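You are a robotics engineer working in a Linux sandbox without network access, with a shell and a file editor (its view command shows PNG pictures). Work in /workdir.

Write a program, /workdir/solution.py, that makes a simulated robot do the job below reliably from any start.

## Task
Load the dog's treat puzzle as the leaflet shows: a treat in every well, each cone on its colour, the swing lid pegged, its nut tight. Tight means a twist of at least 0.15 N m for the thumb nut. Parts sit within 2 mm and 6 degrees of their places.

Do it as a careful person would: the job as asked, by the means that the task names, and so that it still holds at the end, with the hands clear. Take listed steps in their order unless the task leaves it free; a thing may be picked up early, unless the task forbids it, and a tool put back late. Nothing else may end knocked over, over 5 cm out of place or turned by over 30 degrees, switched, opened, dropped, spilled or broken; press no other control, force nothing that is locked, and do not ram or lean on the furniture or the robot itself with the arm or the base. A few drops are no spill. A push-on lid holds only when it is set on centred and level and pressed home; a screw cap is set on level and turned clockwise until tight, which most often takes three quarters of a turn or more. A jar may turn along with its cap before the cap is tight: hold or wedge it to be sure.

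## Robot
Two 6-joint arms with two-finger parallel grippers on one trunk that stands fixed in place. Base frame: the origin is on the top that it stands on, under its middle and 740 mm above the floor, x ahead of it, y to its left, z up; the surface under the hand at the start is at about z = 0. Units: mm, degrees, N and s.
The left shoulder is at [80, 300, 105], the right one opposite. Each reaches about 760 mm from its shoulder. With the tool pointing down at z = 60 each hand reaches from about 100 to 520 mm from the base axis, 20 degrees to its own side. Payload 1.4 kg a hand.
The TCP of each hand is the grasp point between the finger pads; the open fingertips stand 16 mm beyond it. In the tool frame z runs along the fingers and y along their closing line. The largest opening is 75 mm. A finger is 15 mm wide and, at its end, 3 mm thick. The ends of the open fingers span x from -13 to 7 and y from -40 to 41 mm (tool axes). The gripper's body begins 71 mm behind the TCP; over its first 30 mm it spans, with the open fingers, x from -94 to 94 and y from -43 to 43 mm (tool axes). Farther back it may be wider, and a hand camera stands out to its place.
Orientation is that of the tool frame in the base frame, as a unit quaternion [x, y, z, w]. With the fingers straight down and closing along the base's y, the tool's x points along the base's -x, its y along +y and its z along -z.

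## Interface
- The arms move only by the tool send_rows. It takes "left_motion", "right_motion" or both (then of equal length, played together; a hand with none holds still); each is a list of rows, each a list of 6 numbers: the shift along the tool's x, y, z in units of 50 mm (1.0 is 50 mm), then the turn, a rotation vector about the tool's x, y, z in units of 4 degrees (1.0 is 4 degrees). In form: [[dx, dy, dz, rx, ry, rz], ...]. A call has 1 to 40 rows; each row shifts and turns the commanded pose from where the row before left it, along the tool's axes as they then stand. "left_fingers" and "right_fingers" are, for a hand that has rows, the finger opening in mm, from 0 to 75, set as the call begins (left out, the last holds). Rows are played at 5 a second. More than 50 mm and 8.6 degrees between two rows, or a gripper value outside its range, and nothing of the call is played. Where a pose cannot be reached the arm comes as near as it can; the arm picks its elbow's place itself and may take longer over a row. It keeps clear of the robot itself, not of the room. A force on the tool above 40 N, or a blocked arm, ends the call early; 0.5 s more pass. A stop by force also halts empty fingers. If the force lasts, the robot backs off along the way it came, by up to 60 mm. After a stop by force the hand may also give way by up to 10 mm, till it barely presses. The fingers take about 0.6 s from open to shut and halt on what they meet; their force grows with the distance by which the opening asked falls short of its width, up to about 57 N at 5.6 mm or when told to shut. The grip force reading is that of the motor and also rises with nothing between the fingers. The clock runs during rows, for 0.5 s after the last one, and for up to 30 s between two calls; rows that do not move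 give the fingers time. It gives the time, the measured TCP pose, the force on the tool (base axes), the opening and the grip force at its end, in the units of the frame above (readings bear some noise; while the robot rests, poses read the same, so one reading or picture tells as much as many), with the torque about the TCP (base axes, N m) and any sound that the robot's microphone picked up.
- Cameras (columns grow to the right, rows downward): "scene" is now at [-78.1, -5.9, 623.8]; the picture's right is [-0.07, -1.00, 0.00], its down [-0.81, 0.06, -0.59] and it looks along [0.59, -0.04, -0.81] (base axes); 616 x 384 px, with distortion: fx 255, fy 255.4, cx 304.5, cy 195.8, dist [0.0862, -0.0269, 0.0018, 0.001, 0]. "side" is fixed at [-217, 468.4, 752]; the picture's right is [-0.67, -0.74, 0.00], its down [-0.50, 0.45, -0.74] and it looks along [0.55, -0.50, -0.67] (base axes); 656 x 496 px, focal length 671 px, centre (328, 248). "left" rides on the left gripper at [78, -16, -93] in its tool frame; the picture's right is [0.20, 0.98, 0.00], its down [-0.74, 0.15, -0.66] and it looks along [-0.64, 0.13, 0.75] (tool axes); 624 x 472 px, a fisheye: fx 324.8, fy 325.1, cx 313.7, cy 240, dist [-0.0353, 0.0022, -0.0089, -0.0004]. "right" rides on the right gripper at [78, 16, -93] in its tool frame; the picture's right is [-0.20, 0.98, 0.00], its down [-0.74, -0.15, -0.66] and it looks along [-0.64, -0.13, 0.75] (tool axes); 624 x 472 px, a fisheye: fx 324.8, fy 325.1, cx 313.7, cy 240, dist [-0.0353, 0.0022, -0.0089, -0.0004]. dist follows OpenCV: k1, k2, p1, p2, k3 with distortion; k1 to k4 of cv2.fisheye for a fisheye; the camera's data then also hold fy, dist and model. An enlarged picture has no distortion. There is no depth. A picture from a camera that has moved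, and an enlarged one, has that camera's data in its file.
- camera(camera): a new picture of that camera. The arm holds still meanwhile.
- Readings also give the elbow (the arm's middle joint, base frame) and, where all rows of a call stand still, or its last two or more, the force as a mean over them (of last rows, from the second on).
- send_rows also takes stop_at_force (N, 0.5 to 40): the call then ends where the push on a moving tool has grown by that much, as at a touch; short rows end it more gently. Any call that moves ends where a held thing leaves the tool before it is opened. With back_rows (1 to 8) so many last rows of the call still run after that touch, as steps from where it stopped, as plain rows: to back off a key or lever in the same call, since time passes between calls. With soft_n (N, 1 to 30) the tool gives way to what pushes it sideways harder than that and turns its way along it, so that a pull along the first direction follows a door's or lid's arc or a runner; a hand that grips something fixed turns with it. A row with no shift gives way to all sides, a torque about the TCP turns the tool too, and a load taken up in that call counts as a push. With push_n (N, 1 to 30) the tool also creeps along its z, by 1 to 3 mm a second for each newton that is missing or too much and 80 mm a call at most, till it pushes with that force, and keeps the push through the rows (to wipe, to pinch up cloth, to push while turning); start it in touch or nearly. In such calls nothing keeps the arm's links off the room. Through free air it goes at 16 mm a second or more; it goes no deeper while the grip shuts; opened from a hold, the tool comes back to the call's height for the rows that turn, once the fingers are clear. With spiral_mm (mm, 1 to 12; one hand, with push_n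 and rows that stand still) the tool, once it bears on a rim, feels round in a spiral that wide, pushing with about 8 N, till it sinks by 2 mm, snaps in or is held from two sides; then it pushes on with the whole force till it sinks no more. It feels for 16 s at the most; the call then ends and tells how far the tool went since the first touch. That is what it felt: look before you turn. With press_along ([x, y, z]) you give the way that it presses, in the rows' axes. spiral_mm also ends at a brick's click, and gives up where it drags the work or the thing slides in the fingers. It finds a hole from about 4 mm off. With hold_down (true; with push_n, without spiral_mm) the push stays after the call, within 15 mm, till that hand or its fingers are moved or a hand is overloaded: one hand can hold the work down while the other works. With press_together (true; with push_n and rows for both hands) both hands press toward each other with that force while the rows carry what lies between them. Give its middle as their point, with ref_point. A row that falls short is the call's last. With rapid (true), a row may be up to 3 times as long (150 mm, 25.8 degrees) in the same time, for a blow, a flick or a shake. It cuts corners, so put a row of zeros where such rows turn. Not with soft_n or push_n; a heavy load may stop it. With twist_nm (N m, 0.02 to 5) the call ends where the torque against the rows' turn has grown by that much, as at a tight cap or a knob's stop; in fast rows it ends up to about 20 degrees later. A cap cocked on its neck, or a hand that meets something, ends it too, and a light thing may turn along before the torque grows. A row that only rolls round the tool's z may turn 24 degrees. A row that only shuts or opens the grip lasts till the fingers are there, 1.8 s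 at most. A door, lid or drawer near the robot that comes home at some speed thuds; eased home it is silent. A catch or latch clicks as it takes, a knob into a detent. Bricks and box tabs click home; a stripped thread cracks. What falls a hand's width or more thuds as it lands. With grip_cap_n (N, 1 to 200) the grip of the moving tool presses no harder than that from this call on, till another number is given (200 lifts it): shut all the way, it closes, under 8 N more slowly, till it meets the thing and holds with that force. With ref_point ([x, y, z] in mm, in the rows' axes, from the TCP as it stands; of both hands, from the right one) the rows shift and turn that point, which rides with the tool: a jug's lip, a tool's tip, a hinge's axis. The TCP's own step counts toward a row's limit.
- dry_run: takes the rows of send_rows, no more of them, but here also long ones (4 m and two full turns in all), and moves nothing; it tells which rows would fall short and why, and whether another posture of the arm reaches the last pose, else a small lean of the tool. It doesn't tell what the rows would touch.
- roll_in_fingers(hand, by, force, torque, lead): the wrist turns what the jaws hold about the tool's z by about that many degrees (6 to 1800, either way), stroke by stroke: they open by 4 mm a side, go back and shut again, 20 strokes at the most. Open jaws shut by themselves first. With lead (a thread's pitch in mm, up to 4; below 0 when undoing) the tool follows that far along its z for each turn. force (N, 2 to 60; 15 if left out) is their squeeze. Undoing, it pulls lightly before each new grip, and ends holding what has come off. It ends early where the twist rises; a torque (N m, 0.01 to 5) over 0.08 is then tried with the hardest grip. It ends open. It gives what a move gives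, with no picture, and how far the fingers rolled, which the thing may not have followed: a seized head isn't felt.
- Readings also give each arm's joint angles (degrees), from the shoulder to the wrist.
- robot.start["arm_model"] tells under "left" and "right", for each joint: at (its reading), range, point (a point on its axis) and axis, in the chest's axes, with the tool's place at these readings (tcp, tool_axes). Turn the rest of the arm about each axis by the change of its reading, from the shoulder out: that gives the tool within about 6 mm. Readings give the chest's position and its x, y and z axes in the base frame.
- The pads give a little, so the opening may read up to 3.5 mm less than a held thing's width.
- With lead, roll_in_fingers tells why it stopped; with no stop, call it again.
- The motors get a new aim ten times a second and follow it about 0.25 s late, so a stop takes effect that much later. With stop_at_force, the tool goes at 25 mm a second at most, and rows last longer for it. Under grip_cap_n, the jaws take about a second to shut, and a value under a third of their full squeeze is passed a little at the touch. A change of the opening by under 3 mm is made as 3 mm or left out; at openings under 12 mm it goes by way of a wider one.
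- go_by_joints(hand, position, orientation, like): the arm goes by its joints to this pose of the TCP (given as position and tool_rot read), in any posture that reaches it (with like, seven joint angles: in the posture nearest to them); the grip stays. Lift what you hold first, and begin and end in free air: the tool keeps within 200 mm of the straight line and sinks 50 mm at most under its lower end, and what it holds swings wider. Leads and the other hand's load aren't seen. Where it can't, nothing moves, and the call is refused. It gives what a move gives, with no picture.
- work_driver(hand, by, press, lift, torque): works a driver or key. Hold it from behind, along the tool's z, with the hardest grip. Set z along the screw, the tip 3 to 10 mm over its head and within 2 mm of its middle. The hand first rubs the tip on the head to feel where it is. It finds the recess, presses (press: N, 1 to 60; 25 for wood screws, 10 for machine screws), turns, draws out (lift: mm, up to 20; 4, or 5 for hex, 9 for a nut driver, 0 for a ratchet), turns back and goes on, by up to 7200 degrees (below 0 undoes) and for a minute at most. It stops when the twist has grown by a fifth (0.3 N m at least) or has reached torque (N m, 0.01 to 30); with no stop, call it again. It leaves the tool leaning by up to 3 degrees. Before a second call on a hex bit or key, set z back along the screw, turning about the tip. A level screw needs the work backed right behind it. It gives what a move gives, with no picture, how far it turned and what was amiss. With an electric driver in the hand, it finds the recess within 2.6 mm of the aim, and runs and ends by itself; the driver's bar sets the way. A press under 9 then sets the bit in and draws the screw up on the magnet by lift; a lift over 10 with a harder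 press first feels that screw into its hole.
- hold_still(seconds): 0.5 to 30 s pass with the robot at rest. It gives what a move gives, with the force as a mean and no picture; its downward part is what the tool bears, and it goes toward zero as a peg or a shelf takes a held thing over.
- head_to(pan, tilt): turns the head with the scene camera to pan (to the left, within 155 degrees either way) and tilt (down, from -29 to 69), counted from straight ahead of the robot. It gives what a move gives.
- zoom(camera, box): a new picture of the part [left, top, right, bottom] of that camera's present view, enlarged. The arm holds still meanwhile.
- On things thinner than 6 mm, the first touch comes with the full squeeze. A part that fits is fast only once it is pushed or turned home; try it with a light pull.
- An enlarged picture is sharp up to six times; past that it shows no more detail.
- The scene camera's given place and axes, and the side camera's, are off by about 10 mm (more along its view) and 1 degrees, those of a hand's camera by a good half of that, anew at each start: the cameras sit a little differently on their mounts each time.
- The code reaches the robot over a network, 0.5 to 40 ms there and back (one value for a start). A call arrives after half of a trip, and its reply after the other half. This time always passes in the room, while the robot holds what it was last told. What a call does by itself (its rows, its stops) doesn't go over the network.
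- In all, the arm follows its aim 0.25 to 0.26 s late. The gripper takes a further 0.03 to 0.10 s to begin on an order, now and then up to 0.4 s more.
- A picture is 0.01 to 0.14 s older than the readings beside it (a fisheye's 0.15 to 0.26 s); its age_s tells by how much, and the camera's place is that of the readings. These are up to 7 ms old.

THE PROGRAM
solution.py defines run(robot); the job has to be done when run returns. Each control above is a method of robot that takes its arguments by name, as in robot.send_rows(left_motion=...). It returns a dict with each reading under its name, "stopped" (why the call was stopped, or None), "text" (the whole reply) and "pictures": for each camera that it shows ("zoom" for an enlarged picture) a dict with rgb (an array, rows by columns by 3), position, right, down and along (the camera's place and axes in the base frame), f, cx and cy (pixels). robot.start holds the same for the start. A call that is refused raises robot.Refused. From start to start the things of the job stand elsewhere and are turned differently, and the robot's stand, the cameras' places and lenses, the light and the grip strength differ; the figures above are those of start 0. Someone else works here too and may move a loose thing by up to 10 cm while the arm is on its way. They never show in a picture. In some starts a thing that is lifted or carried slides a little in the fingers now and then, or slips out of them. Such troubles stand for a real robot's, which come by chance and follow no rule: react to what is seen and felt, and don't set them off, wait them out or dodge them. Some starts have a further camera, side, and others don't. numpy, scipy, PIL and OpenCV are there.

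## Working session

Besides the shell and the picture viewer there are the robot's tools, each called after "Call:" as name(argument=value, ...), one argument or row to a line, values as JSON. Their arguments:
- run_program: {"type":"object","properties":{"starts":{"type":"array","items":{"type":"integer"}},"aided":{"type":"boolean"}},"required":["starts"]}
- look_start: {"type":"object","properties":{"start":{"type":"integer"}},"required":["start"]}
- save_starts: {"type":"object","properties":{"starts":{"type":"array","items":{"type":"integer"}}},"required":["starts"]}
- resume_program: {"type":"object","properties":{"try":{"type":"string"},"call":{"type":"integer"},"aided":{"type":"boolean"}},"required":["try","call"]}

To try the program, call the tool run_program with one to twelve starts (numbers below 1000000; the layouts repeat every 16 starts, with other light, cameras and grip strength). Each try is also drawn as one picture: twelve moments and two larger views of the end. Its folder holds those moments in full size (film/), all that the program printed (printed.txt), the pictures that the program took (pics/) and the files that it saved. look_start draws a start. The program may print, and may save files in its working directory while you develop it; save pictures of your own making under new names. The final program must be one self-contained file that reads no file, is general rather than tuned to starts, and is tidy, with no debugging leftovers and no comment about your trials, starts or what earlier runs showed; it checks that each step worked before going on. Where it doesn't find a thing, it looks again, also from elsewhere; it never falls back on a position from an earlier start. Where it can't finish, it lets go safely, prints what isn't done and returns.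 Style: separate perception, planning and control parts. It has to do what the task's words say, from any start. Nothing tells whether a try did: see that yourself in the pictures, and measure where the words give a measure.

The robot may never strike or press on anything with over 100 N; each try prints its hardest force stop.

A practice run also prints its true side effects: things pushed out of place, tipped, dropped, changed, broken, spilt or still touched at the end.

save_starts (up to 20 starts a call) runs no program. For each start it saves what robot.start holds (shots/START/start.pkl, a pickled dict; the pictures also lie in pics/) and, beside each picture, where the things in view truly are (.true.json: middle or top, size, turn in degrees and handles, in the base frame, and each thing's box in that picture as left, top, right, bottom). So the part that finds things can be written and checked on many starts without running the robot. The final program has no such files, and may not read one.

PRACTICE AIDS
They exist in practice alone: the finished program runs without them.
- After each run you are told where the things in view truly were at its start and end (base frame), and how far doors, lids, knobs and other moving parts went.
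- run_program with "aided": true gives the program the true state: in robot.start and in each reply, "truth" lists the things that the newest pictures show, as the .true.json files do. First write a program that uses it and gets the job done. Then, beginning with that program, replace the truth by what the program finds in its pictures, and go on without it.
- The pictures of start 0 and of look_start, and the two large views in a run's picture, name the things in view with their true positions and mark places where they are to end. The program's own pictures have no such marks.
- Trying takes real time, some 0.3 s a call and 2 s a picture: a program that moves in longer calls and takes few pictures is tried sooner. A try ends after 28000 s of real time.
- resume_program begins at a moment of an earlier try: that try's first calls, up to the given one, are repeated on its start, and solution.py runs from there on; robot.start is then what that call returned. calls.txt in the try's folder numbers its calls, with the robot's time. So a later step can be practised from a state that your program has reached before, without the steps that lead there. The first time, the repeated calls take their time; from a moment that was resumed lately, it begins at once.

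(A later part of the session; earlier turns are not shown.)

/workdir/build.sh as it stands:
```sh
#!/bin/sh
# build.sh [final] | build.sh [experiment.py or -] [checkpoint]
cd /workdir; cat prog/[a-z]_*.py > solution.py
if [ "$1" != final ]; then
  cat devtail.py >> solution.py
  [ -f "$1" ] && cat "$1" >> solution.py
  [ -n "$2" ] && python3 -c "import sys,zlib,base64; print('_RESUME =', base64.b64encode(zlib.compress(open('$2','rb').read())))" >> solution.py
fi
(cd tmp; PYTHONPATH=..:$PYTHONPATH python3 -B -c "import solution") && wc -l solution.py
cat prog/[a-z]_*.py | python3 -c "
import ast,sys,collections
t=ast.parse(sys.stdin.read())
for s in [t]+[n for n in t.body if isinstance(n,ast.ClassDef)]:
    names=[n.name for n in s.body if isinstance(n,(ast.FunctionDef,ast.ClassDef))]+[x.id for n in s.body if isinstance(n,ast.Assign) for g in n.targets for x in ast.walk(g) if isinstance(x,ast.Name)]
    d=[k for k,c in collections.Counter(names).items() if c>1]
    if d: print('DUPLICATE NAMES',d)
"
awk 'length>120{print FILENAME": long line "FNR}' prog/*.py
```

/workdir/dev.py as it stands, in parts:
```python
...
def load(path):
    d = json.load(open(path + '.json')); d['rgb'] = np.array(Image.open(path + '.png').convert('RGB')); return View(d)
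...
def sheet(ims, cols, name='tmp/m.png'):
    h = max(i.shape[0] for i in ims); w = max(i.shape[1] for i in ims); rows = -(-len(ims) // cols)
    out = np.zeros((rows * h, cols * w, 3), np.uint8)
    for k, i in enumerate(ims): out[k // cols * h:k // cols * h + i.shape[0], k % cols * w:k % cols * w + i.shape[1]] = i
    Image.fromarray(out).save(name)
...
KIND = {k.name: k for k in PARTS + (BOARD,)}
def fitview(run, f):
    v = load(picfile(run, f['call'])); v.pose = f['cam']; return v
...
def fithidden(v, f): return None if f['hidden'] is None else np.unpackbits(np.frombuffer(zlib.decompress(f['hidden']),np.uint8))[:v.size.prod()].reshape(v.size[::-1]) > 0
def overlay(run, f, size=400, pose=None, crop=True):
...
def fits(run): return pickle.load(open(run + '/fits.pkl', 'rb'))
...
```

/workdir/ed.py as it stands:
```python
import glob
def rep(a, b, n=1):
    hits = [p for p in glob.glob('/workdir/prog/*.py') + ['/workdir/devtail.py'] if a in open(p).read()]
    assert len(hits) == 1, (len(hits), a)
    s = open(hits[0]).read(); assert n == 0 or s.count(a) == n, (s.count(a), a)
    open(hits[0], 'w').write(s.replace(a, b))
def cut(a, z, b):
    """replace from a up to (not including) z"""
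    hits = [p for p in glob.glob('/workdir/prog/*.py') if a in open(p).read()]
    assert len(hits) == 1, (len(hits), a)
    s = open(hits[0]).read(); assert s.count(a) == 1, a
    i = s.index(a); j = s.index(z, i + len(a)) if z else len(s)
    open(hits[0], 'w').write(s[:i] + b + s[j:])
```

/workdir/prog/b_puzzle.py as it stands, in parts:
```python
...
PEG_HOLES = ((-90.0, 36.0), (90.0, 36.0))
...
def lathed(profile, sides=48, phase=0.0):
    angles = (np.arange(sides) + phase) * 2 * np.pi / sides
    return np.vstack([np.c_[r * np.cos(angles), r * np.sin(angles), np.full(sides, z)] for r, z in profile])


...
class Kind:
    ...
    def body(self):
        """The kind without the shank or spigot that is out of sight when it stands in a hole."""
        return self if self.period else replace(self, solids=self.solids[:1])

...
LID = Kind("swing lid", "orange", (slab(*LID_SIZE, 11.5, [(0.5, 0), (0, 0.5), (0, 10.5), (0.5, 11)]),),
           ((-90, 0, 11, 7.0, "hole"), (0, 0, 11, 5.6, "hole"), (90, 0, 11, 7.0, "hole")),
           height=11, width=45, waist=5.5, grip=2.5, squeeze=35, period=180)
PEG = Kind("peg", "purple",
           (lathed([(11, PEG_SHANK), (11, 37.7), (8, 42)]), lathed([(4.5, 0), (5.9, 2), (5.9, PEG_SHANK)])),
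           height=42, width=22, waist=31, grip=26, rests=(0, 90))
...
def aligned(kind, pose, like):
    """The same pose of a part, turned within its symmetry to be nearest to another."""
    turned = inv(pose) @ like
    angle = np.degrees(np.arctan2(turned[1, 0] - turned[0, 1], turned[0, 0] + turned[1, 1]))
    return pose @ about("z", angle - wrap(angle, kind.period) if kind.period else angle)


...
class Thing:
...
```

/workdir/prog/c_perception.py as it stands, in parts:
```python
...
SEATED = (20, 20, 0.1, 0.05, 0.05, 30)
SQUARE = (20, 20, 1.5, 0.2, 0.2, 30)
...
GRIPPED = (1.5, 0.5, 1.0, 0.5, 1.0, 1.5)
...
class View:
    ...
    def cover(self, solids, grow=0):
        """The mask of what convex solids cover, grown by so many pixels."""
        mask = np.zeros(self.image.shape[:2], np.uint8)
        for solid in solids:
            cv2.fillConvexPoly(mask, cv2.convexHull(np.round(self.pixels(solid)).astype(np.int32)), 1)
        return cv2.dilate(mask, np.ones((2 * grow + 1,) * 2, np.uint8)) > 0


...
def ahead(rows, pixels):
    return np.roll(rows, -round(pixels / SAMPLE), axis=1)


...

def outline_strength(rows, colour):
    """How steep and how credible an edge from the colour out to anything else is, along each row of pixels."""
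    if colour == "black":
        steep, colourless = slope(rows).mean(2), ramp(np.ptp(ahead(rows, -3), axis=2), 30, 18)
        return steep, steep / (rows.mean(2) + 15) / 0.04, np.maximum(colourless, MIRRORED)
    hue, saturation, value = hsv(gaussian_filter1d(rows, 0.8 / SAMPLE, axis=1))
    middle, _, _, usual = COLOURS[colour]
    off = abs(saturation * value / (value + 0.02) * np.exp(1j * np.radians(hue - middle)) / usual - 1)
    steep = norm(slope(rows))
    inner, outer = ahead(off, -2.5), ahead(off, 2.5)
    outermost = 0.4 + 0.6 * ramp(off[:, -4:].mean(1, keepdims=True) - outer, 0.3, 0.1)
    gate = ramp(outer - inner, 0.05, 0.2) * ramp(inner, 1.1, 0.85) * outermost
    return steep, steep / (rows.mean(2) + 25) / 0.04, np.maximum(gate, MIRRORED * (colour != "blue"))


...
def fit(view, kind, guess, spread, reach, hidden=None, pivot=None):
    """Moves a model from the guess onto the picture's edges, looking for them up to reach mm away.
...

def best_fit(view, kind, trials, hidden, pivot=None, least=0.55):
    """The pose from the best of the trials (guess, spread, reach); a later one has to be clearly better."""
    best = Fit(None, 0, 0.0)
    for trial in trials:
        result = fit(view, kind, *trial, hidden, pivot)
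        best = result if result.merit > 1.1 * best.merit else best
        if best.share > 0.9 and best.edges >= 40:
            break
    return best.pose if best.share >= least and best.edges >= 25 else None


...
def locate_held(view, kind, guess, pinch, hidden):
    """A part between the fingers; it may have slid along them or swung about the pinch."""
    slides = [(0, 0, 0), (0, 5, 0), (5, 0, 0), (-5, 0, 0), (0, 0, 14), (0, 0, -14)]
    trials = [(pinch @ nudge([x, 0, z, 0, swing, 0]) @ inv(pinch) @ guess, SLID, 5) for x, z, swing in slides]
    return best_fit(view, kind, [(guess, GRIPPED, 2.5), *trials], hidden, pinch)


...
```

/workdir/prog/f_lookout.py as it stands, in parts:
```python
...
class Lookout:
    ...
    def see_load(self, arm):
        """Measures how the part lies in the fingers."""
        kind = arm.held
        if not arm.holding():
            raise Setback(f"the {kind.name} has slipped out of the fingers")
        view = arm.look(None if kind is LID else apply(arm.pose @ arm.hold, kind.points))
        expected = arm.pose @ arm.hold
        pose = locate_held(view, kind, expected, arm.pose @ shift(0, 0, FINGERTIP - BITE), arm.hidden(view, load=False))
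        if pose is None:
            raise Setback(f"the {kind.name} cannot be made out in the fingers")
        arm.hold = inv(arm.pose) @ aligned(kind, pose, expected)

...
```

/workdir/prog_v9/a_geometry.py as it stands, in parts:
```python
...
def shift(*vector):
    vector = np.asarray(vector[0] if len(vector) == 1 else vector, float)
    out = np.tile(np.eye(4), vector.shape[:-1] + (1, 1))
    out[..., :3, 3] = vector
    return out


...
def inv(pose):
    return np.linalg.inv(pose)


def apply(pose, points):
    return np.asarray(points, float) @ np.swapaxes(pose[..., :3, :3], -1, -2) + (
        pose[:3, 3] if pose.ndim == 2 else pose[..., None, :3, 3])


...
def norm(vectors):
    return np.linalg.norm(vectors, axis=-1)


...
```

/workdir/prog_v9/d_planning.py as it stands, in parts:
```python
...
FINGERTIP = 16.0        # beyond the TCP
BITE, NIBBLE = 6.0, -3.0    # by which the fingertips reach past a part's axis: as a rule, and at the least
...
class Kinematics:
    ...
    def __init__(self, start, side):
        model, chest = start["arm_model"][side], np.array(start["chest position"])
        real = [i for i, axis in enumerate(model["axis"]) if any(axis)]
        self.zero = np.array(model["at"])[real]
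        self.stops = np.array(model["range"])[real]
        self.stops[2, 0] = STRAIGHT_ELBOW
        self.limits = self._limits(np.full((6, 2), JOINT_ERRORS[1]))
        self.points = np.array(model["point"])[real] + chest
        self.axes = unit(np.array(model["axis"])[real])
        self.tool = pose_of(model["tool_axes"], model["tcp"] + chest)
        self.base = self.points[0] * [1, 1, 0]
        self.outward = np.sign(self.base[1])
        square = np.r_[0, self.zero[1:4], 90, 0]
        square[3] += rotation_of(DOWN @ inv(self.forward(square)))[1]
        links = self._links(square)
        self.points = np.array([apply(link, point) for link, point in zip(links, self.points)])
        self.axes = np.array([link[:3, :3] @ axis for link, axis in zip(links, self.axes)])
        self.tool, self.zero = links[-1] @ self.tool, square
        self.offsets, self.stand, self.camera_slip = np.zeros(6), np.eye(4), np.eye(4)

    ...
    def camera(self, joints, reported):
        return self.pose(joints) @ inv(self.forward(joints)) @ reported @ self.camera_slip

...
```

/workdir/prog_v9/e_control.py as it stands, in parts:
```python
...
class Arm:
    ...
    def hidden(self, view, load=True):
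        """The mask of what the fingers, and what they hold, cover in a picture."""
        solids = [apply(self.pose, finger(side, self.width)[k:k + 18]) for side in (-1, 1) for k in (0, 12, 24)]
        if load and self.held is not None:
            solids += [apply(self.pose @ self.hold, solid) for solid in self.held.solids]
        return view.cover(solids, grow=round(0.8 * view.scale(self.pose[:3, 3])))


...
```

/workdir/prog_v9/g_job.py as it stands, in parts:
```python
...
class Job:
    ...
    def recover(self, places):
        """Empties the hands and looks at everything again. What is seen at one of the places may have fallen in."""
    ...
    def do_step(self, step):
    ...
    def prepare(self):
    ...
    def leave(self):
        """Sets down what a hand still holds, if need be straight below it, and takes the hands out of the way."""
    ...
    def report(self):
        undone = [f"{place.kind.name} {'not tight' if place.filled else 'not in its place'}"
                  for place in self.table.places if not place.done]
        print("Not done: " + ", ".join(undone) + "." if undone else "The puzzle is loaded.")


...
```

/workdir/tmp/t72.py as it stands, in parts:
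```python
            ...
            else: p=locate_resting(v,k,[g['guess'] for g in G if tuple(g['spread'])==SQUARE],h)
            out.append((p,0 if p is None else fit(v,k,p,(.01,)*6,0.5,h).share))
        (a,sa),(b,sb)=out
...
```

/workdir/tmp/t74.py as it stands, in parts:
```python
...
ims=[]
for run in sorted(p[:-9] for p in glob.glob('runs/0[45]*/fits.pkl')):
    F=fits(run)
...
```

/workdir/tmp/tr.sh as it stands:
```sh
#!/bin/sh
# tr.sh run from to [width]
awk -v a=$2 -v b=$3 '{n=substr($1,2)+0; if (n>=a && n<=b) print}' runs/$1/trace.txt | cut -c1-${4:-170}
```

View /workdir/tmp/m.png

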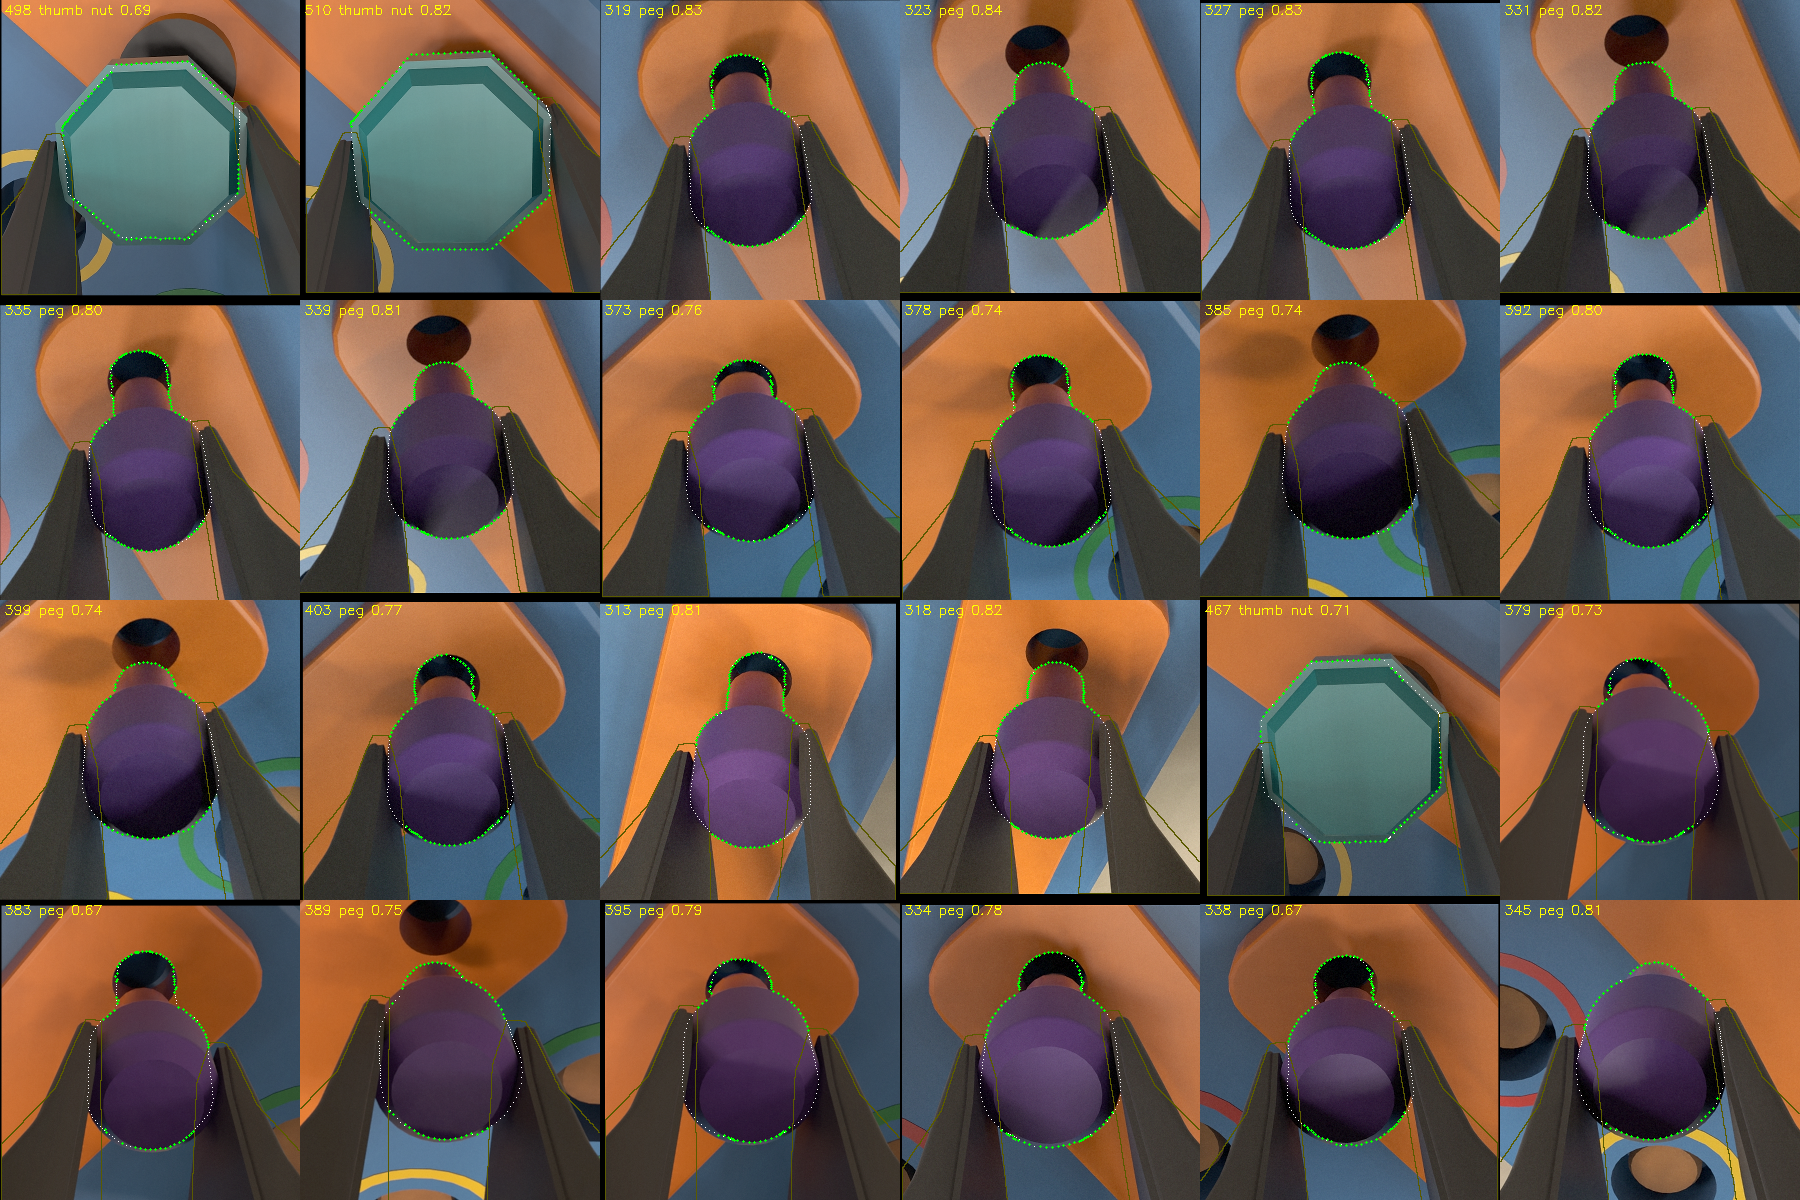

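```bash
cd /workdir && export PYTHONPATH=.:$PYTHONPATH; for r in 056_start121:335:350 056_start152:340:362 046_start93:350:370; do IFS=: read a b c <<< "$r"; echo $a; sh tmp/tr.sh $a $b $c 130; done
```

```text
056_start121
[335 518s] locate_board q=0.93/579/1 [-0.1 -0.3  0.4 -0.  -0.  -0. ]
[335 518s] lid_offset [-0.3  0.1 -0. ] q=1.00/27/1
[339 527s] settle [-0.4 -0.9 -0.2  0.  -0.1  0.4] trim [ 0.1 -0.   0.  -0.  -0.2 -0.3]
[340 527s] locate_held peg q=0.82/75/7 [ 3.3  0.6  1.4 -1.6  9.   0.1]
[341 527s] locate_board q=0.92/567/1 [ 0.9  0.2 -0.   0.1  0.1 -0.2]
[343 532s] settle [ 0.1 -0.3  0.3  0.3  0.   0. ] trim [-0.  -0.3  0.3 -0.2 -0.3 -0.4]
[344 532s] locate_held peg q=0.73/66/7 [-0.  -0.   0.1 -0.1  0.1  0. ]
[345 532s] locate_board q=0.92/577/1 [ 0.   0.   0.2  0.1  0.  -0. ]
[348 536s] lower left 22.9 [0.2 0.3]
[349 547s] send_rows | right joints allow a turn about the tool's z of: [70.0, -180.0] the right tool went since the first touch: 
[350 548s] lower left 1.2 [ 0.3 -0.4]
056_start152
[342 526s] settle [ 0.6  1.   0.1  0.3  0.1 -0.1] trim [-0.2 -0.1 -0.  -0.  -0.1 -0.1]
[343 526s] locate_held peg q=0.81/62/7 [-0.1  0.2 -0.1 -0.1  0.  -0. ]
[344 526s] locate_board q=0.88/370/1 [ 0.6 -0.5  0.2 -0.   0.  -0.1]
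[345 530s] settle [-0.4 -0.3 -0.2 -0.   0.   0.1] trim [-0.2 -0.2  0.  -0.  -0.1 -0.1]
[346 530s] locate_held peg q=0.79/72/7 [ 5.2  1.5  1.8 -3.3 12.3 -0.1]
[347 530s] locate_board q=0.89/376/1 [-0.5  0.5  0.1 -0.   0.   0.1]
[349 535s] settle [-0.   0.2  0.2 -0.1  0.   0.1] trim [-0.1 -0.1 -0.1  0.  -0.1 -0.1]
[350 535s] locate_held peg q=0.78/60/7 [ -5.   -1.5  -1.8   3.4 -12.4   0.1]
[351 535s] locate_board q=0.89/427/1 [ 0.8 -0.2  0.2 -0.  -0.  -0.1]
[353 540s] settle [ 0.1  0.6  0.5  0.2 -0.2  0.2] trim [ 0.  -0.2 -0.1 -0.  -0.1 -0.2]
[354 540s] locate_held peg q=0.82/62/7 [-0.1  0.1 -0.  -0.1  0.  -0. ]
[355 540s] locate_board q=0.89/371/1 [-0.5 -0.4  0.1 -0.1  0.   0.1]
[359 545s] lower left 1.4 [-0.5 -0.6]
046_start93
[350 570s] locate_board q=0.91/569/1 [0.4 0.7 0.1 0.  0.  0.1]
[354 584s] settle [-0.3 -0.1  0.2  0.1 -0.1  0. ] trim [ 0.1  0.  -0.4  0.4  0.  -0. ]
[355 584s] locate_held peg q=0.81/73/7 [ 4.9  0.8  1.3 -2.1 11.8  0.2]
[356 584s] locate_board q=0.91/569/1 [-0.1 -0.2  0.   0.   0.1 -0.1]
[358 589s] settle [ 0.4  0.4 -0.9 -0.1 -0.1  0.2] trim [ 0.2  0.2 -0.3  0.3  0.1 -0.1]
[359 589s] locate_held peg q=0.84/62/7 [ -4.9  -1.1  -1.3   2.1 -11.8  -0.2]
[360 589s] locate_board q=0.92/589/1 [ 0.9 -0.1  0.4  0.1 -0.  -0.1]
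[364 601s] settle [0.3 0.1 1.3 0.1 0.  0.1] trim [ 0.1  0.1 -0.3  0.4  0.1 -0.1]
[365 601s] locate_held peg q=0.81/60/7 [ 0.1  0.2  0.1 -0.   0.1  0. ]
[366 601s] locate_board q=0.91/566/1 [-1.4  0.8  0.2  0.   0.   0.2]
[367 604s] settle [ 0.2  0.1 -0.   0.1 -0.1 -0.2] trim [ 0.   0.  -0.2  0.3  0.1  0.1]
[368 604s] locate_held peg q=0.82/61/7 [-0.1 -0.  -0.1 -0.  -0.  -0. ]
[369 604s] locate_board q=0.91/570/1 [ 0.6 -0.6  0.1  0.   0.  -0.1]
```

```bash
cd /workdir && export PYTHONPATH=.:$PYTHONPATH; cat > tmp/t75.py <<'EOF'
exec(open('dev.py').read())
import inspect as I
src=open('prog/c_perception.py').read()
def fn(name): a=src.index('def %s('%name); return src[a:src.index('\n\n\n',a)]
V={'old':[], 'share':[('best_fit','result.merit > 1.1 * best.merit','result.share > 1.1 * best.share and result.merit > 1.1 * best.merit')],
   'dark':[('outline_strength','MIRRORED * (colour != "blue")','MIRRORED * (colour != "blue") * (ahead(value, -2.5) > 0.3 * ahead(value, 2.5))')]}
V['both']=V['share']+V['dark']
def use(name):
    for f in ('best_fit','outline_strength'):
        s=fn(f)
        for g,a,b in V[name]:
            if g==f: assert a in s; s=s.replace(a,b)
        exec(s,globals())
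out=[]
for run in sorted(p[:-9] for p in glob.glob('runs/0[45]*/fits.pkl'))[int(sys.argv[1])::2]:
    F=[f for f in fits(run) if tuple(f['spread'])==GRIPPED and f['kind']=='peg']
    seqs=[]
    for f in F:
        if not seqs or f['call']-seqs[-1][-1]['call']>12: seqs.append([])
        seqs[-1].append(f)
    for seq in seqs:
        try: vs=[fitview(run,f) for f in seq]
        except Exception: continue
        res={}
        for name in V:
            use(name); hold=inv(seq[0]['pivot'])@seq[0]['guess']; H=[]
            for f,v in zip(seq,vs):
                p=locate_held(v,PEG,f['pivot']@hold,f['pivot'],fithidden(v,f))
                if p is not None: hold=inv(f['pivot'])@aligned(PEG,p,f['pivot']@hold)
                H.append(np.r_[hold[:3,3],0 if p is None else fit(v,PEG,p,(.01,)*6,.5,fithidden(v,f)).share])
            res[name]=np.array(H)
        out.append((run,seq[0]['call'],res))
pickle.dump(out,open('tmp/r75_%s.pkl'%sys.argv[1],'wb'))
EOF
time (OMP_NUM_THREADS=1 python3 tmp/t75.py 0 & OMP_NUM_THREADS=1 python3 tmp/t75.py 1; wait)
cat > tmp/t76.py <<'EOF'
exec(open('dev.py').read())
R=sum((pickle.load(open('tmp/r75_%d.pkl'%i,'rb')) for i in (0,1)),[]); print(len(R))
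for n in R[0][2]:
    d=np.array([norm(r[2][n][:,:3]-r[2][n][0,:3]).max() for r in R]); s=np.concatenate([r[2][n][:,3] for r in R])
    print(n,'>1',(d>1).sum(),'>2',(d>2).sum(),'none',(s==0).sum(),np.percentile(s[s>0],[0,5,25,50]))
for r in R:
    if any(norm(h[:,:3]-h[0,:3]).max()>1.5 or norm(h[0,:3]-r[2]['old'][0,:3])>1 or (h[:,3]==0).any() for h in r[2].values()):
        print(r[0][5:],r[1],*['%s %s'%(n,(h[:,0]-r[2]['old'][0,0]).round(0).astype(int)) for n,h in r[2].items()])
EOF
python3 tmp/t76.py
```

```text
74
old >1 12 >2 9 none 0 [0.65 0.74 0.79 0.82]
share >1 8 >2 5 none 0 [0.62 0.73 0.79 0.82]
dark >1 13 >2 11 none 0 [0.62 0.71 0.78 0.81]
both >1 9 >2 6 none 0 [0.66 0.73 0.79 0.82]
045_start73 303 old [0 0 4 0 0] share [0 0 0 0 0] dark [0 0 0 0 5] both [0 0 0 0 0]
045_start73 350 old [0 0 0] share [0 0 0] dark [-1  0  0] both [-1  0  0]
045_start86 379 old [ 0  0 -1  0  0  0] share [ 0  0 -1  0  0  0] dark [ 0  0 -1  0  0  0] both [ 0  0 -1  0  0  0]
046_start76 373 old [ 0  3  7 -1  2  2] share [ 0  0 -1 -2 -2 -1] dark [ 0  2  7 -1  2  5] both [0 2 2 0 2 2]
046_start89 301 old [0 0 0] share [0 0 0] dark [0 0 4] both [0 0 0]
046_start93 343 old [0 0 5 0 0 0] share [0 0 0 0 0 0] dark [0 0 5 0 0 0] both [0 0 0 0 0 0]
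056_start152 337 old [0 0 5 0 0] share [0 0 0 0 0] dark [0 0 0 0 0] both [0 0 0 0 0]
045_start36 311 old [0 0 4 0 5 0 6 0] share [0 0 4 0 0 0 0 0] dark [0 0 4 0 0 0 6 0] both [0 0 0 0 0 0 0 0]
045_start36 367 old [0 2 5 0 4 0 3 3] share [ 0  0  0  0  0  0 -4 -4] dark [0 1 1 1 1 0 3 3] both [ 0 -3 -4 -4 -4 -4 -4 -4]
045_start67 356 old [0 0 0 0 0] share [0 0 0 0 0] dark [1 1 1 0 0] both [1 1 1 0 0]
046_start102 321 old [0 1 1] share [0 1 1] dark [0 1 1] both [0 1 1]
046_start90 328 old [0 4 6 0] share [ 0  1 -1  0] dark [0 1 1 0] both [ 0  1 -2 -2]
046_start90 380 old [0 0 2 1 2 2] share [0 0 2 1 2 2] dark [0 0 2 2 2 2] both [0 0 2 2 2 2]
056_start121 334 old [0 3 3] share [0 0 0] dark [0 0 0] both [0 0 0]
056_start135 325 old [0 0 0] share [0 0 0] dark [0 0 5] both [0 0 0]
real	1m35.379s
user	2m55.543s
sys	0m0.393s
```

```bash
cd /workdir && export PYTHONPATH=.:$PYTHONPATH; python3 - <<'EOF'
s=open('tmp/t75.py').read()
s=s.replace("V['both']=V['share']+V['dark']","V['mask']=[]; V['both']=V['share']; del V['dark']")
s=s.replace("    F=[f for f in fits(run)","    A=fits(run); B=[f for f in A if f['kind']=='board']\n    F=[f for f in A")
s=s.replace("                p=locate_held(v,PEG,f['pivot']@hold,f['pivot'],fithidden(v,f))","""                h=fithidden(v,f); b=[g for g in B if g['call']<f['call']][-1]['pose']
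                if name in ('mask','both'): h=h|v.cover([apply(b@shift(*xy,11),lathed([(9.5,0)])) for xy in PEG_HOLES])
                p=locate_held(v,PEG,f['pivot']@hold,f['pivot'],h)""").replace(".5,fithidden(v,f)).share",".5,h).share")
open('tmp/t75.py','w').write(s)
EOF
time (OMP_NUM_THREADS=1 python3 tmp/t75.py 0 & OMP_NUM_THREADS=1 python3 tmp/t75.py 1; wait); python3 tmp/t76.py
```

```text
74
old >1 12 >2 9 none 0 [0.65 0.74 0.79 0.82]
share >1 8 >2 5 none 0 [0.62 0.73 0.79 0.82]
mask >1 7 >2 4 none 0 [0.65 0.77 0.84 0.89]
both >1 6 >2 4 none 0 [0.65 0.77 0.84 0.89]
045_start73 303 old [0 0 4 0 0] share [0 0 0 0 0] mask [0 0 0 0 0] both [0 0 0 0 0]
045_start73 350 old [0 0 0] share [0 0 0] mask [ 0  0 -1] both [0 0 0]
045_start86 379 old [ 0  0 -1  0  0  0] share [ 0  0 -1  0  0  0] mask [0 0 0 0 0 0] both [0 0 0 0 0 0]
046_start76 373 old [ 0  3  7 -1  2  2] share [ 0  0 -1 -2 -2 -1] mask [0 3 2 2 2 2] both [0 3 2 2 2 2]
046_start93 343 old [0 0 5 0 0 0] share [0 0 0 0 0 0] mask [0 0 0 0 0 0] both [0 0 0 0 0 0]
056_start152 337 old [0 0 5 0 0] share [0 0 0 0 0] mask [0 0 0 0 0] both [0 0 0 0 0]
045_start36 311 old [0 0 4 0 5 0 6 0] share [0 0 4 0 0 0 0 0] mask [0 0 0 0 0 0 0 0] both [0 0 0 0 0 0 0 0]
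045_start36 367 old [0 2 5 0 4 0 3 3] share [ 0  0  0  0  0  0 -4 -4] mask [0 3 3 0 3 3 3 3] both [0 3 3 0 3 3 3 3]
046_start102 321 old [0 1 1] share [0 1 1] mask [0 0 0] both [0 0 0]
046_start90 328 old [0 4 6 0] share [ 0  1 -1  0] mask [0 2 2 0] both [0 2 2 0]
046_start90 380 old [0 0 2 1 2 2] share [0 0 2 1 2 2] mask [0 1 2 2 2 2] both [0 1 1 1 1 1]
056_start121 334 old [0 3 3] share [0 0 0] mask [0 0 0] both [0 0 0]
real	1m33.218s
user	2m45.687s
sys	0m0.378s
```

```bash
cd /workdir && export PYTHONPATH=.:$PYTHONPATH; cat > tmp/t77.py <<'EOF'
exec(open('dev.py').read())
ims=[]; n=0
M=lambda f:f['share']*f['edges']**.5
for run in sorted(p[:-9] for p in glob.glob('runs/0[345]*/fits.pkl')):
    F=[f for f in fits(run) if f['kind']!='board' and f.get('nsolids',1)]
    for c in sorted({f['call'] for f in F}):
        G=[f for f in F if f['call']==c]; a=b=G[0]; n+=1
        for f in G:
            if M(f)>1.1*M(a): a=f
            if M(f)>1.1*M(b) and f['share']>1.1*b['share']: b=f
        k=KIND[a['kind']]
        if a is not b and not (k is PEG and tuple(G[0]['spread'])==GRIPPED):
            d=norm(Thing(k,a['pose']).middle-Thing(k,b['pose']).middle); t=np.degrees(np.arccos(min(1,a['pose'][:3,2]@b['pose'][:3,2])))
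            if (d>1 or t>3) and a['share']>.55:
                print(run[5:],c,k.name,{GRIPPED:'held',SEATED:'placed',SQUARE:'rest'}.get(tuple(G[0]['spread'])),'%.1f mm %.1f deg old %.2f/%d new %.2f/%d'%(d,t,a['share'],a['edges'],b['share'],b['edges']))
                try: ims+=[overlay(run,a,300),overlay(run,b,300)]
                except Exception as e: print(e)
print(n,len(ims)); sheet(ims[-36:],6)
EOF
python3 tmp/t77.py | tail -40
```

```text
035_start63 257 treat held 0.4 mm 4.5 deg old 0.95/63 new 0.89/58
036_start57 724 green cone held 1.8 mm 4.7 deg old 0.90/85 new 0.82/78
036_start59 584 yellow cone rest 1.3 mm 1.9 deg old 0.93/141 new 0.87/132
036_start71 538 red cone rest 1.9 mm 48.6 deg old 0.94/143 new 0.87/132
036_start71 576 green cone rest 1.4 mm 4.3 deg old 0.94/143 new 0.87/131
036_start74 583 yellow cone rest 1.7 mm 2.3 deg old 0.95/145 new 0.88/134
036_start74 621 red cone rest 1.7 mm 3.1 deg old 0.92/140 new 0.86/130
036_start77 291 swing lid held 1.0 mm 2.4 deg old 0.80/171 new 0.75/160
036_start77 450 thumb nut held 4.5 mm 5.3 deg old 0.83/78 new 0.79/71
036_start77 617 yellow cone rest 1.0 mm 1.7 deg old 0.95/145 new 0.88/134
036_start79 668 yellow cone rest 1.5 mm 2.5 deg old 0.96/146 new 0.88/133
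036_start88 650 red cone rest 1.2 mm 1.9 deg old 0.94/143 new 0.88/134
044_start70 675 yellow cone rest 1.1 mm 1.9 deg old 0.95/145 new 0.88/133
045_start29 829 green cone rest 1.1 mm 1.5 deg old 0.87/132 new 0.81/122
045_start30 622 yellow cone rest 1.0 mm 1.5 deg old 0.90/137 new 0.84/128
045_start31 550 green cone rest 1.4 mm 2.2 deg old 0.95/144 new 0.87/132
045_start31 587 yellow cone rest 1.1 mm 2.2 deg old 0.93/142 new 0.86/130
045_start66 565 yellow cone rest 1.1 mm 1.7 deg old 0.95/143 new 0.89/134
045_start67 568 yellow cone rest 1.4 mm 2.1 deg old 0.93/142 new 0.88/133
045_start80 588 red cone rest 1.2 mm 1.9 deg old 0.97/147 new 0.89/135
045_start80 651 yellow cone rest 1.2 mm 2.0 deg old 0.95/144 new 0.88/134
045_start80 680 yellow cone rest 1.1 mm 1.5 deg old 0.95/144 new 0.88/134
046_start120 644 red cone rest 1.2 mm 2.0 deg old 0.94/143 new 0.88/134
046_start76 668 yellow cone rest 1.3 mm 1.5 deg old 0.93/141 new 0.85/128
046_start76 739 red cone rest 1.2 mm 1.3 deg old 0.97/147 new 0.89/134
046_start89 576 yellow cone rest 1.0 mm 1.9 deg old 0.96/146 new 0.88/133
046_start90 691 red cone rest 2.0 mm 3.5 deg old 0.87/132 new 0.82/124
046_start93 610 red cone rest 1.0 mm 1.6 deg old 0.95/145 new 0.89/136
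046_start93 646 yellow cone rest 1.1 mm 2.0 deg old 0.96/146 new 0.89/135
046_start93 678 yellow cone rest 1.2 mm 1.7 deg old 0.91/139 new 0.84/127
056_start125 644 yellow cone rest 1.3 mm 2.0 deg old 0.95/144 new 0.88/133
056_start134 581 green cone rest 1.4 mm 1.8 deg old 0.91/137 new 0.85/128
056_start152 610 yellow cone rest 1.0 mm 1.6 deg old 0.96/145 new 0.88/134
056_start152 645 red cone rest 1.1 mm 1.7 deg old 0.93/142 new 0.87/132
056_start85 568 yellow cone rest 1.1 mm 1.6 deg old 0.94/143 new 0.88/133
056_start94 144 treat held 0.2 mm 6.2 deg old 0.84/46 new 0.79/42
056_start94 657 red cone rest 1.3 mm 1.9 deg old 0.95/145 new 0.88/134
056_start97 440 spacer held 0.3 mm 3.1 deg old 0.81/68 new 0.76/63
056_start98 634 red cone rest 1.5 mm 2.0 deg old 0.95/144 new 0.89/135
5538 100
```

View /workdir/tmp/m.png

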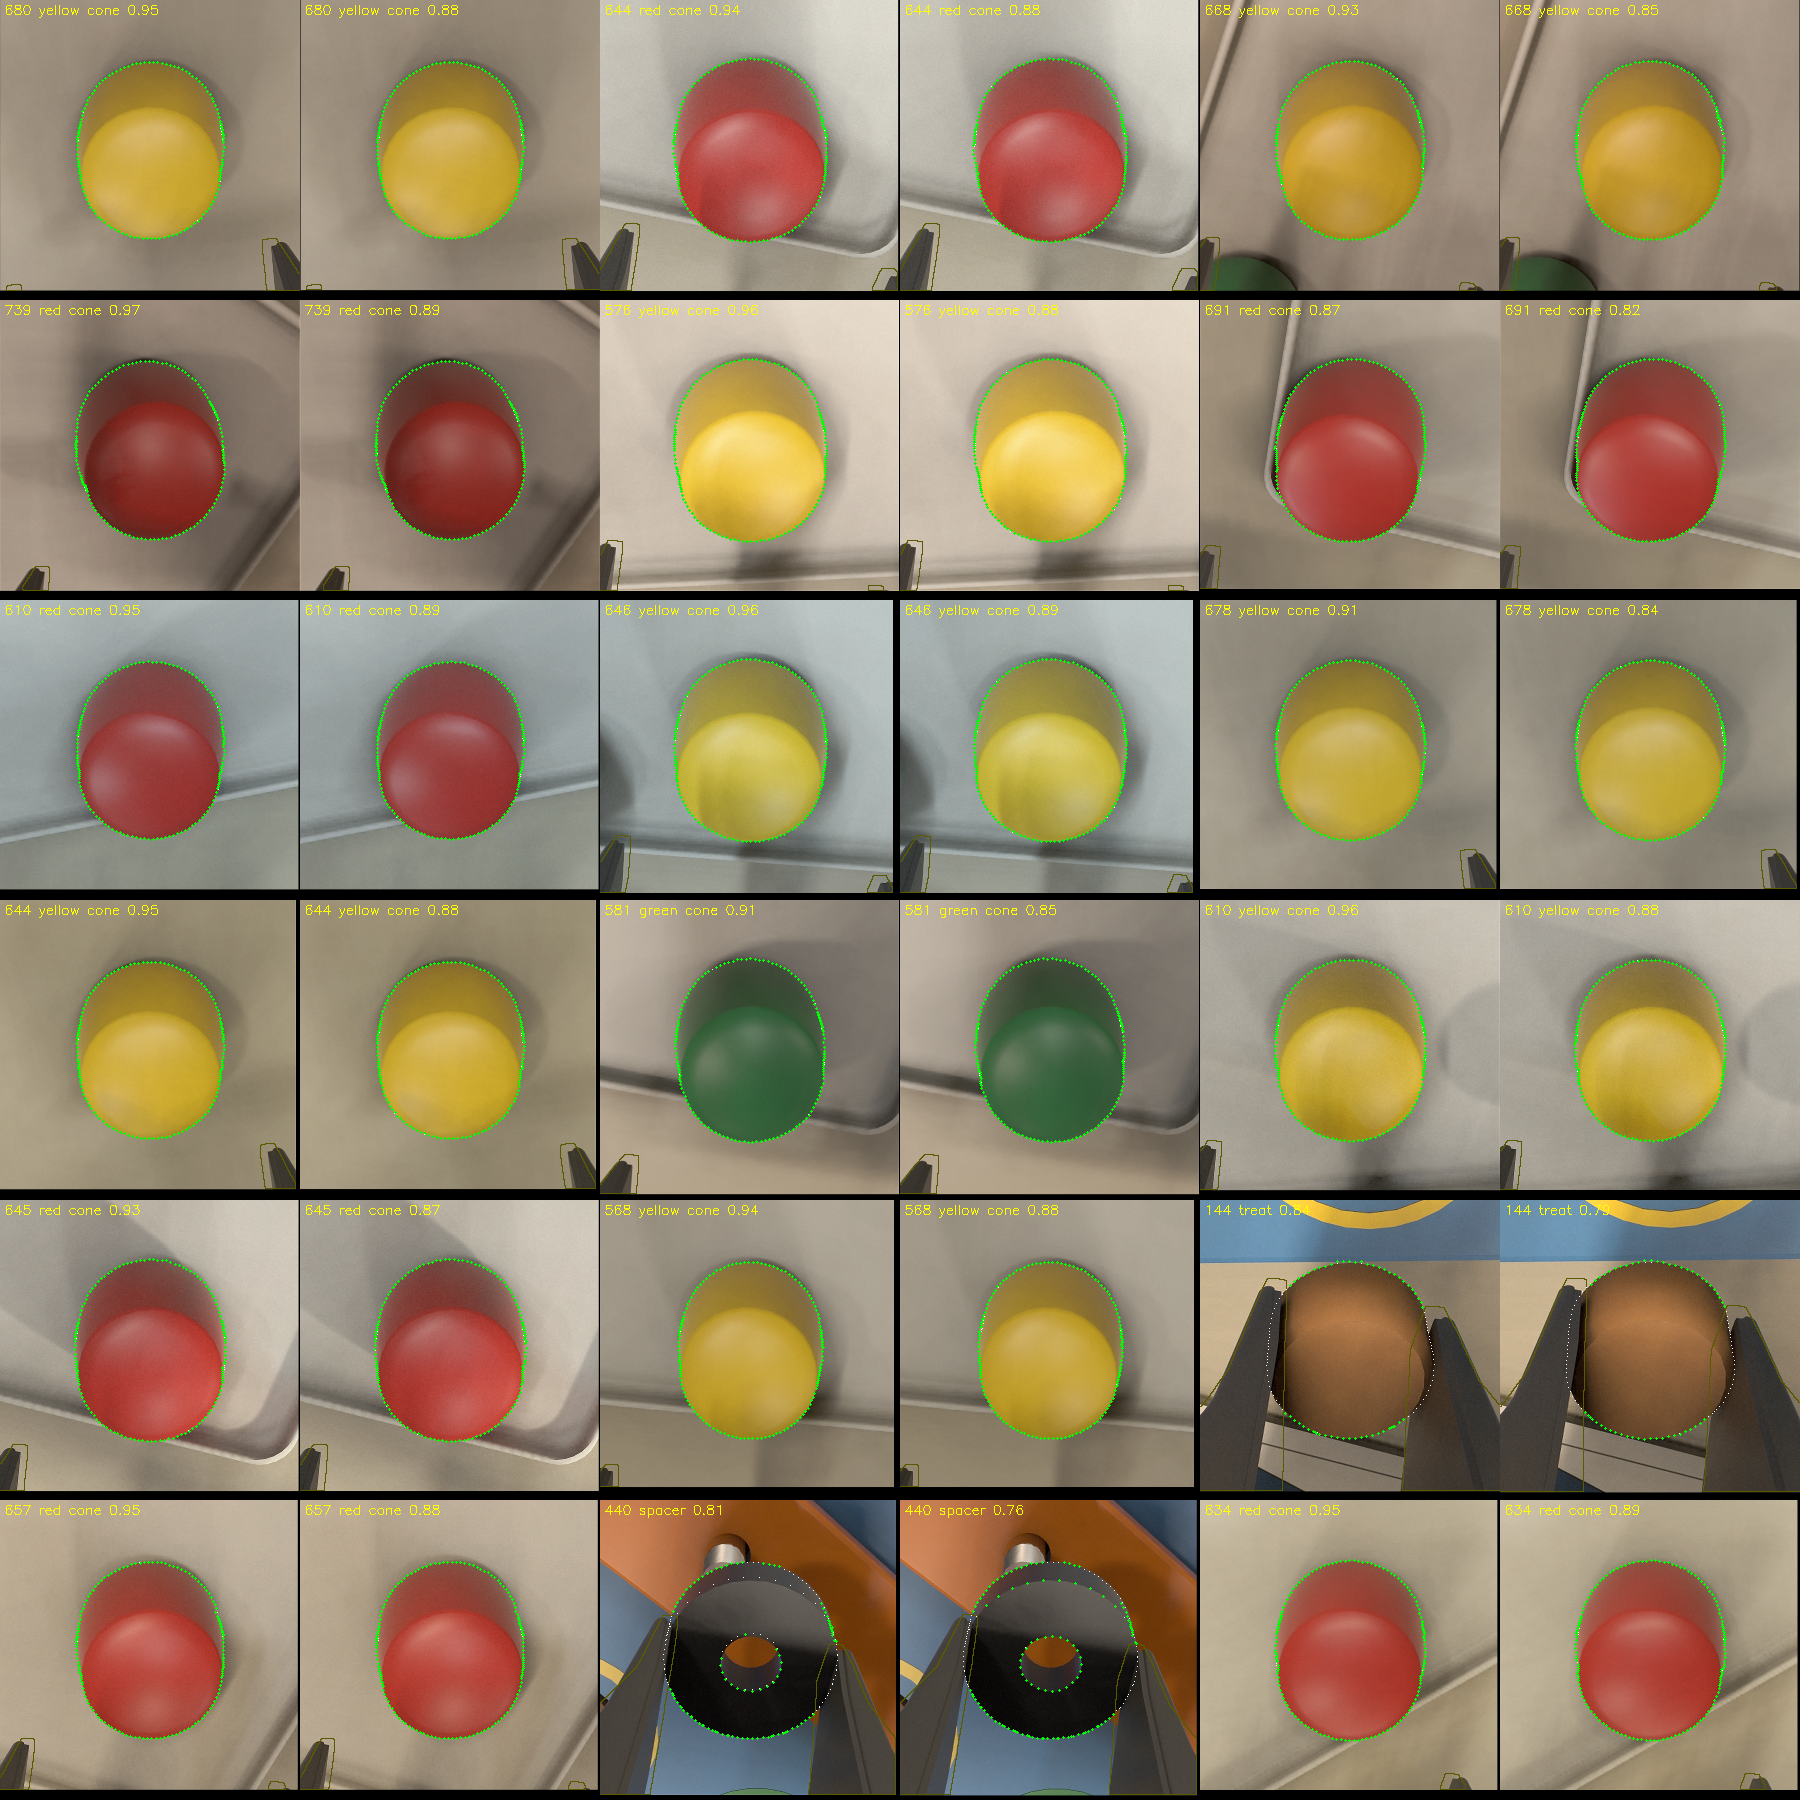

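```bash
cd /workdir && export PYTHONPATH=.:$PYTHONPATH; cat > tmp/ed73.py <<'EOF'
from ed import *
rep('''        expected = arm.pose @ arm.hold
        pose = locate_held(view, kind, expected, arm.pose @ shift(0, 0, FINGERTIP - BITE), arm.hidden(view, load=False))
''','''        expected, hidden = arm.pose @ arm.hold, arm.hidden(view, load=False)
        if kind is PEG:     # a dark hole just beyond its tip would pass for more of the shank
            hidden |= view.cover([apply(self.table.board @ shift(*xy, LID.height), lathed([(9.5, 0)]))
                                  for xy in PEG_HOLES])
        pose = locate_held(view, kind, expected, arm.pose @ shift(0, 0, FINGERTIP - BITE), hidden)
''')
EOF
python3 tmp/ed73.py && python3 - <<'EOF'
import pickle, numpy as np
s=pickle.load(open('shots/113/start.pkl','rb')); print(s.keys())
open('exp/e20.py','w').write('''
_MODEL = %r
def _run(robot):
    start = dict(robot.start, arm_model=_MODEL)
    start["pictures"] = {c: robot.camera(camera=c)["pictures"][c] for c in ("left", "right", "scene")}
    robot.start = start
    job = Job(robot)
    for step in job.steps[:3]:
        for p in step: p.filled = True
    for arm in job.body.arms.values(): arm.astray = True
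    job.table.feet = [m.base for m in job.body.models.values()]
    job.prepare()
    job.recover(job.steps[3])
    job.do_step(job.steps[3]); job.leave(); job.report()
''' % ({k:{a:np.asarray(b).tolist() for a,b in v.items()} for k,v in s['arm_model'].items() if isinstance(v,dict)},))
EOF
./build.sh exp/e20.py
```

```text
dict_keys(['stopped', 'text', 'time_s', 'left_position', 'left_tool_rot', 'left_ft_force', 'left_moment', 'left_gripper_width', 'left_grasp_force', 'left_joint angles', 'left_elbow', 'right_position', 'right_tool_rot', 'right_ft_force', 'right_moment', 'right_gripper_width', 'right_grasp_force', 'right_joint angles', 'right_elbow', 'chest position', 'chest axes', 'head pan, tilt', 'pictures', 'arm_model'])
2147 solution.py
```

Call:
resume_program(
  try="058_start113",
  call=510,
)

```text
start 113: the program ran to its end; ended at 1067 s after 169 calls; force stops 0; side effects: none; picture: runs/061_start113/film.png
truly, at the start (base frame, mm): puzzle board middle [381.0, 82.0, 33.0], turned -78.0 degrees; round dog treat middle [322.0, 294.0, 12.0], turned -38.0 degrees; round dog treat middle [151.0, 400.0, 8.0], turned 131.0 degrees; round dog treat middle [273.0, 345.0, 12.0], turned 125.0 degrees; round dog treat middle [279.0, 498.0, 12.0], turned 88.0 degrees; round dog treat middle [352.0, 487.0, 12.0], turned 90.0 degrees; red hiding cone middle [336.0, 366.0, 24.0], turned 128.0 degrees; yellow hiding cone middle [431.0, 393.0, 24.0], turned 112.0 degrees; green hiding cone middle [412.0, 305.0, 24.0], turned -90.0 degrees; swing lid middle [418.0, -207.0, 10.0], turned -90.0 degrees; spacer ring middle [348.0, -127.0, 9.0], turned -90.0 degrees; locking peg middle [313.0, -226.0, 25.0], turned -90.0 degrees; locking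 peg middle [313.0, -288.0, 25.0], turned -90.0 degrees; thumb nut middle [222.0, -210.0, 13.0], turned -130.0 degrees; treat puzzle parts tray middle [358.0, -207.0, 9.0], turned -90.0 degrees; treat puzzle parts tray middle [350.0, 385.0, 6.0], turned -90.0 degrees
truly, at the end (base frame, mm): puzzle board middle [381.0, 82.0, 33.0], turned -78.0 degrees; round dog treat middle [325.0, 147.0, 17.0], turned -63.0 degrees; round dog treat middle [342.0, 74.0, 17.0], turned 104.0 degrees; round dog treat middle [356.0, 0.0, 17.0], turned 32.0 degrees; red hiding cone middle [336.0, 366.0, 24.0], turned 128.0 degrees; yellow hiding cone middle [431.0, 393.0, 24.0], turned 112.0 degrees; green hiding cone middle [412.0, 305.0, 24.0], turned -90.0 degrees; swing lid middle [415.0, 90.0, 38.0], turned -78.0 degrees; spacer ring middle [416.0, 90.0, 48.0], turned 128.0 degrees; locking peg middle [397.0, 178.0, 40.0], turned -79.0 degrees; locking peg middle [435.0, 2.0, 40.0], turned -17.0 degrees; thumb nut middle [222.0, -210.0, 13.0], turned -130.0 degrees; teal t-shirt middle [184.0, 696.0, 46.0], its own corners (two of the hem, then the upper outer ends) [[141.0, 598.0, 2.0], [160.0, 630.0, 1.0], [224.0, 600.0, 30.0], [209.0, 600.0, 4.0]], the middle of its top edge [205.0, 755.0, 79.0], 13% lying open; treat puzzle parts tray middle [350.0, 385.0, 6.0], turned -90.0 degrees; treat puzzle parts tray middle [358.0, -207.0, 9.0], turned -90.0 degrees
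Not done: thumb nut not in its place, red cone not in its place, yellow cone not in its place, green cone not in its place.
```

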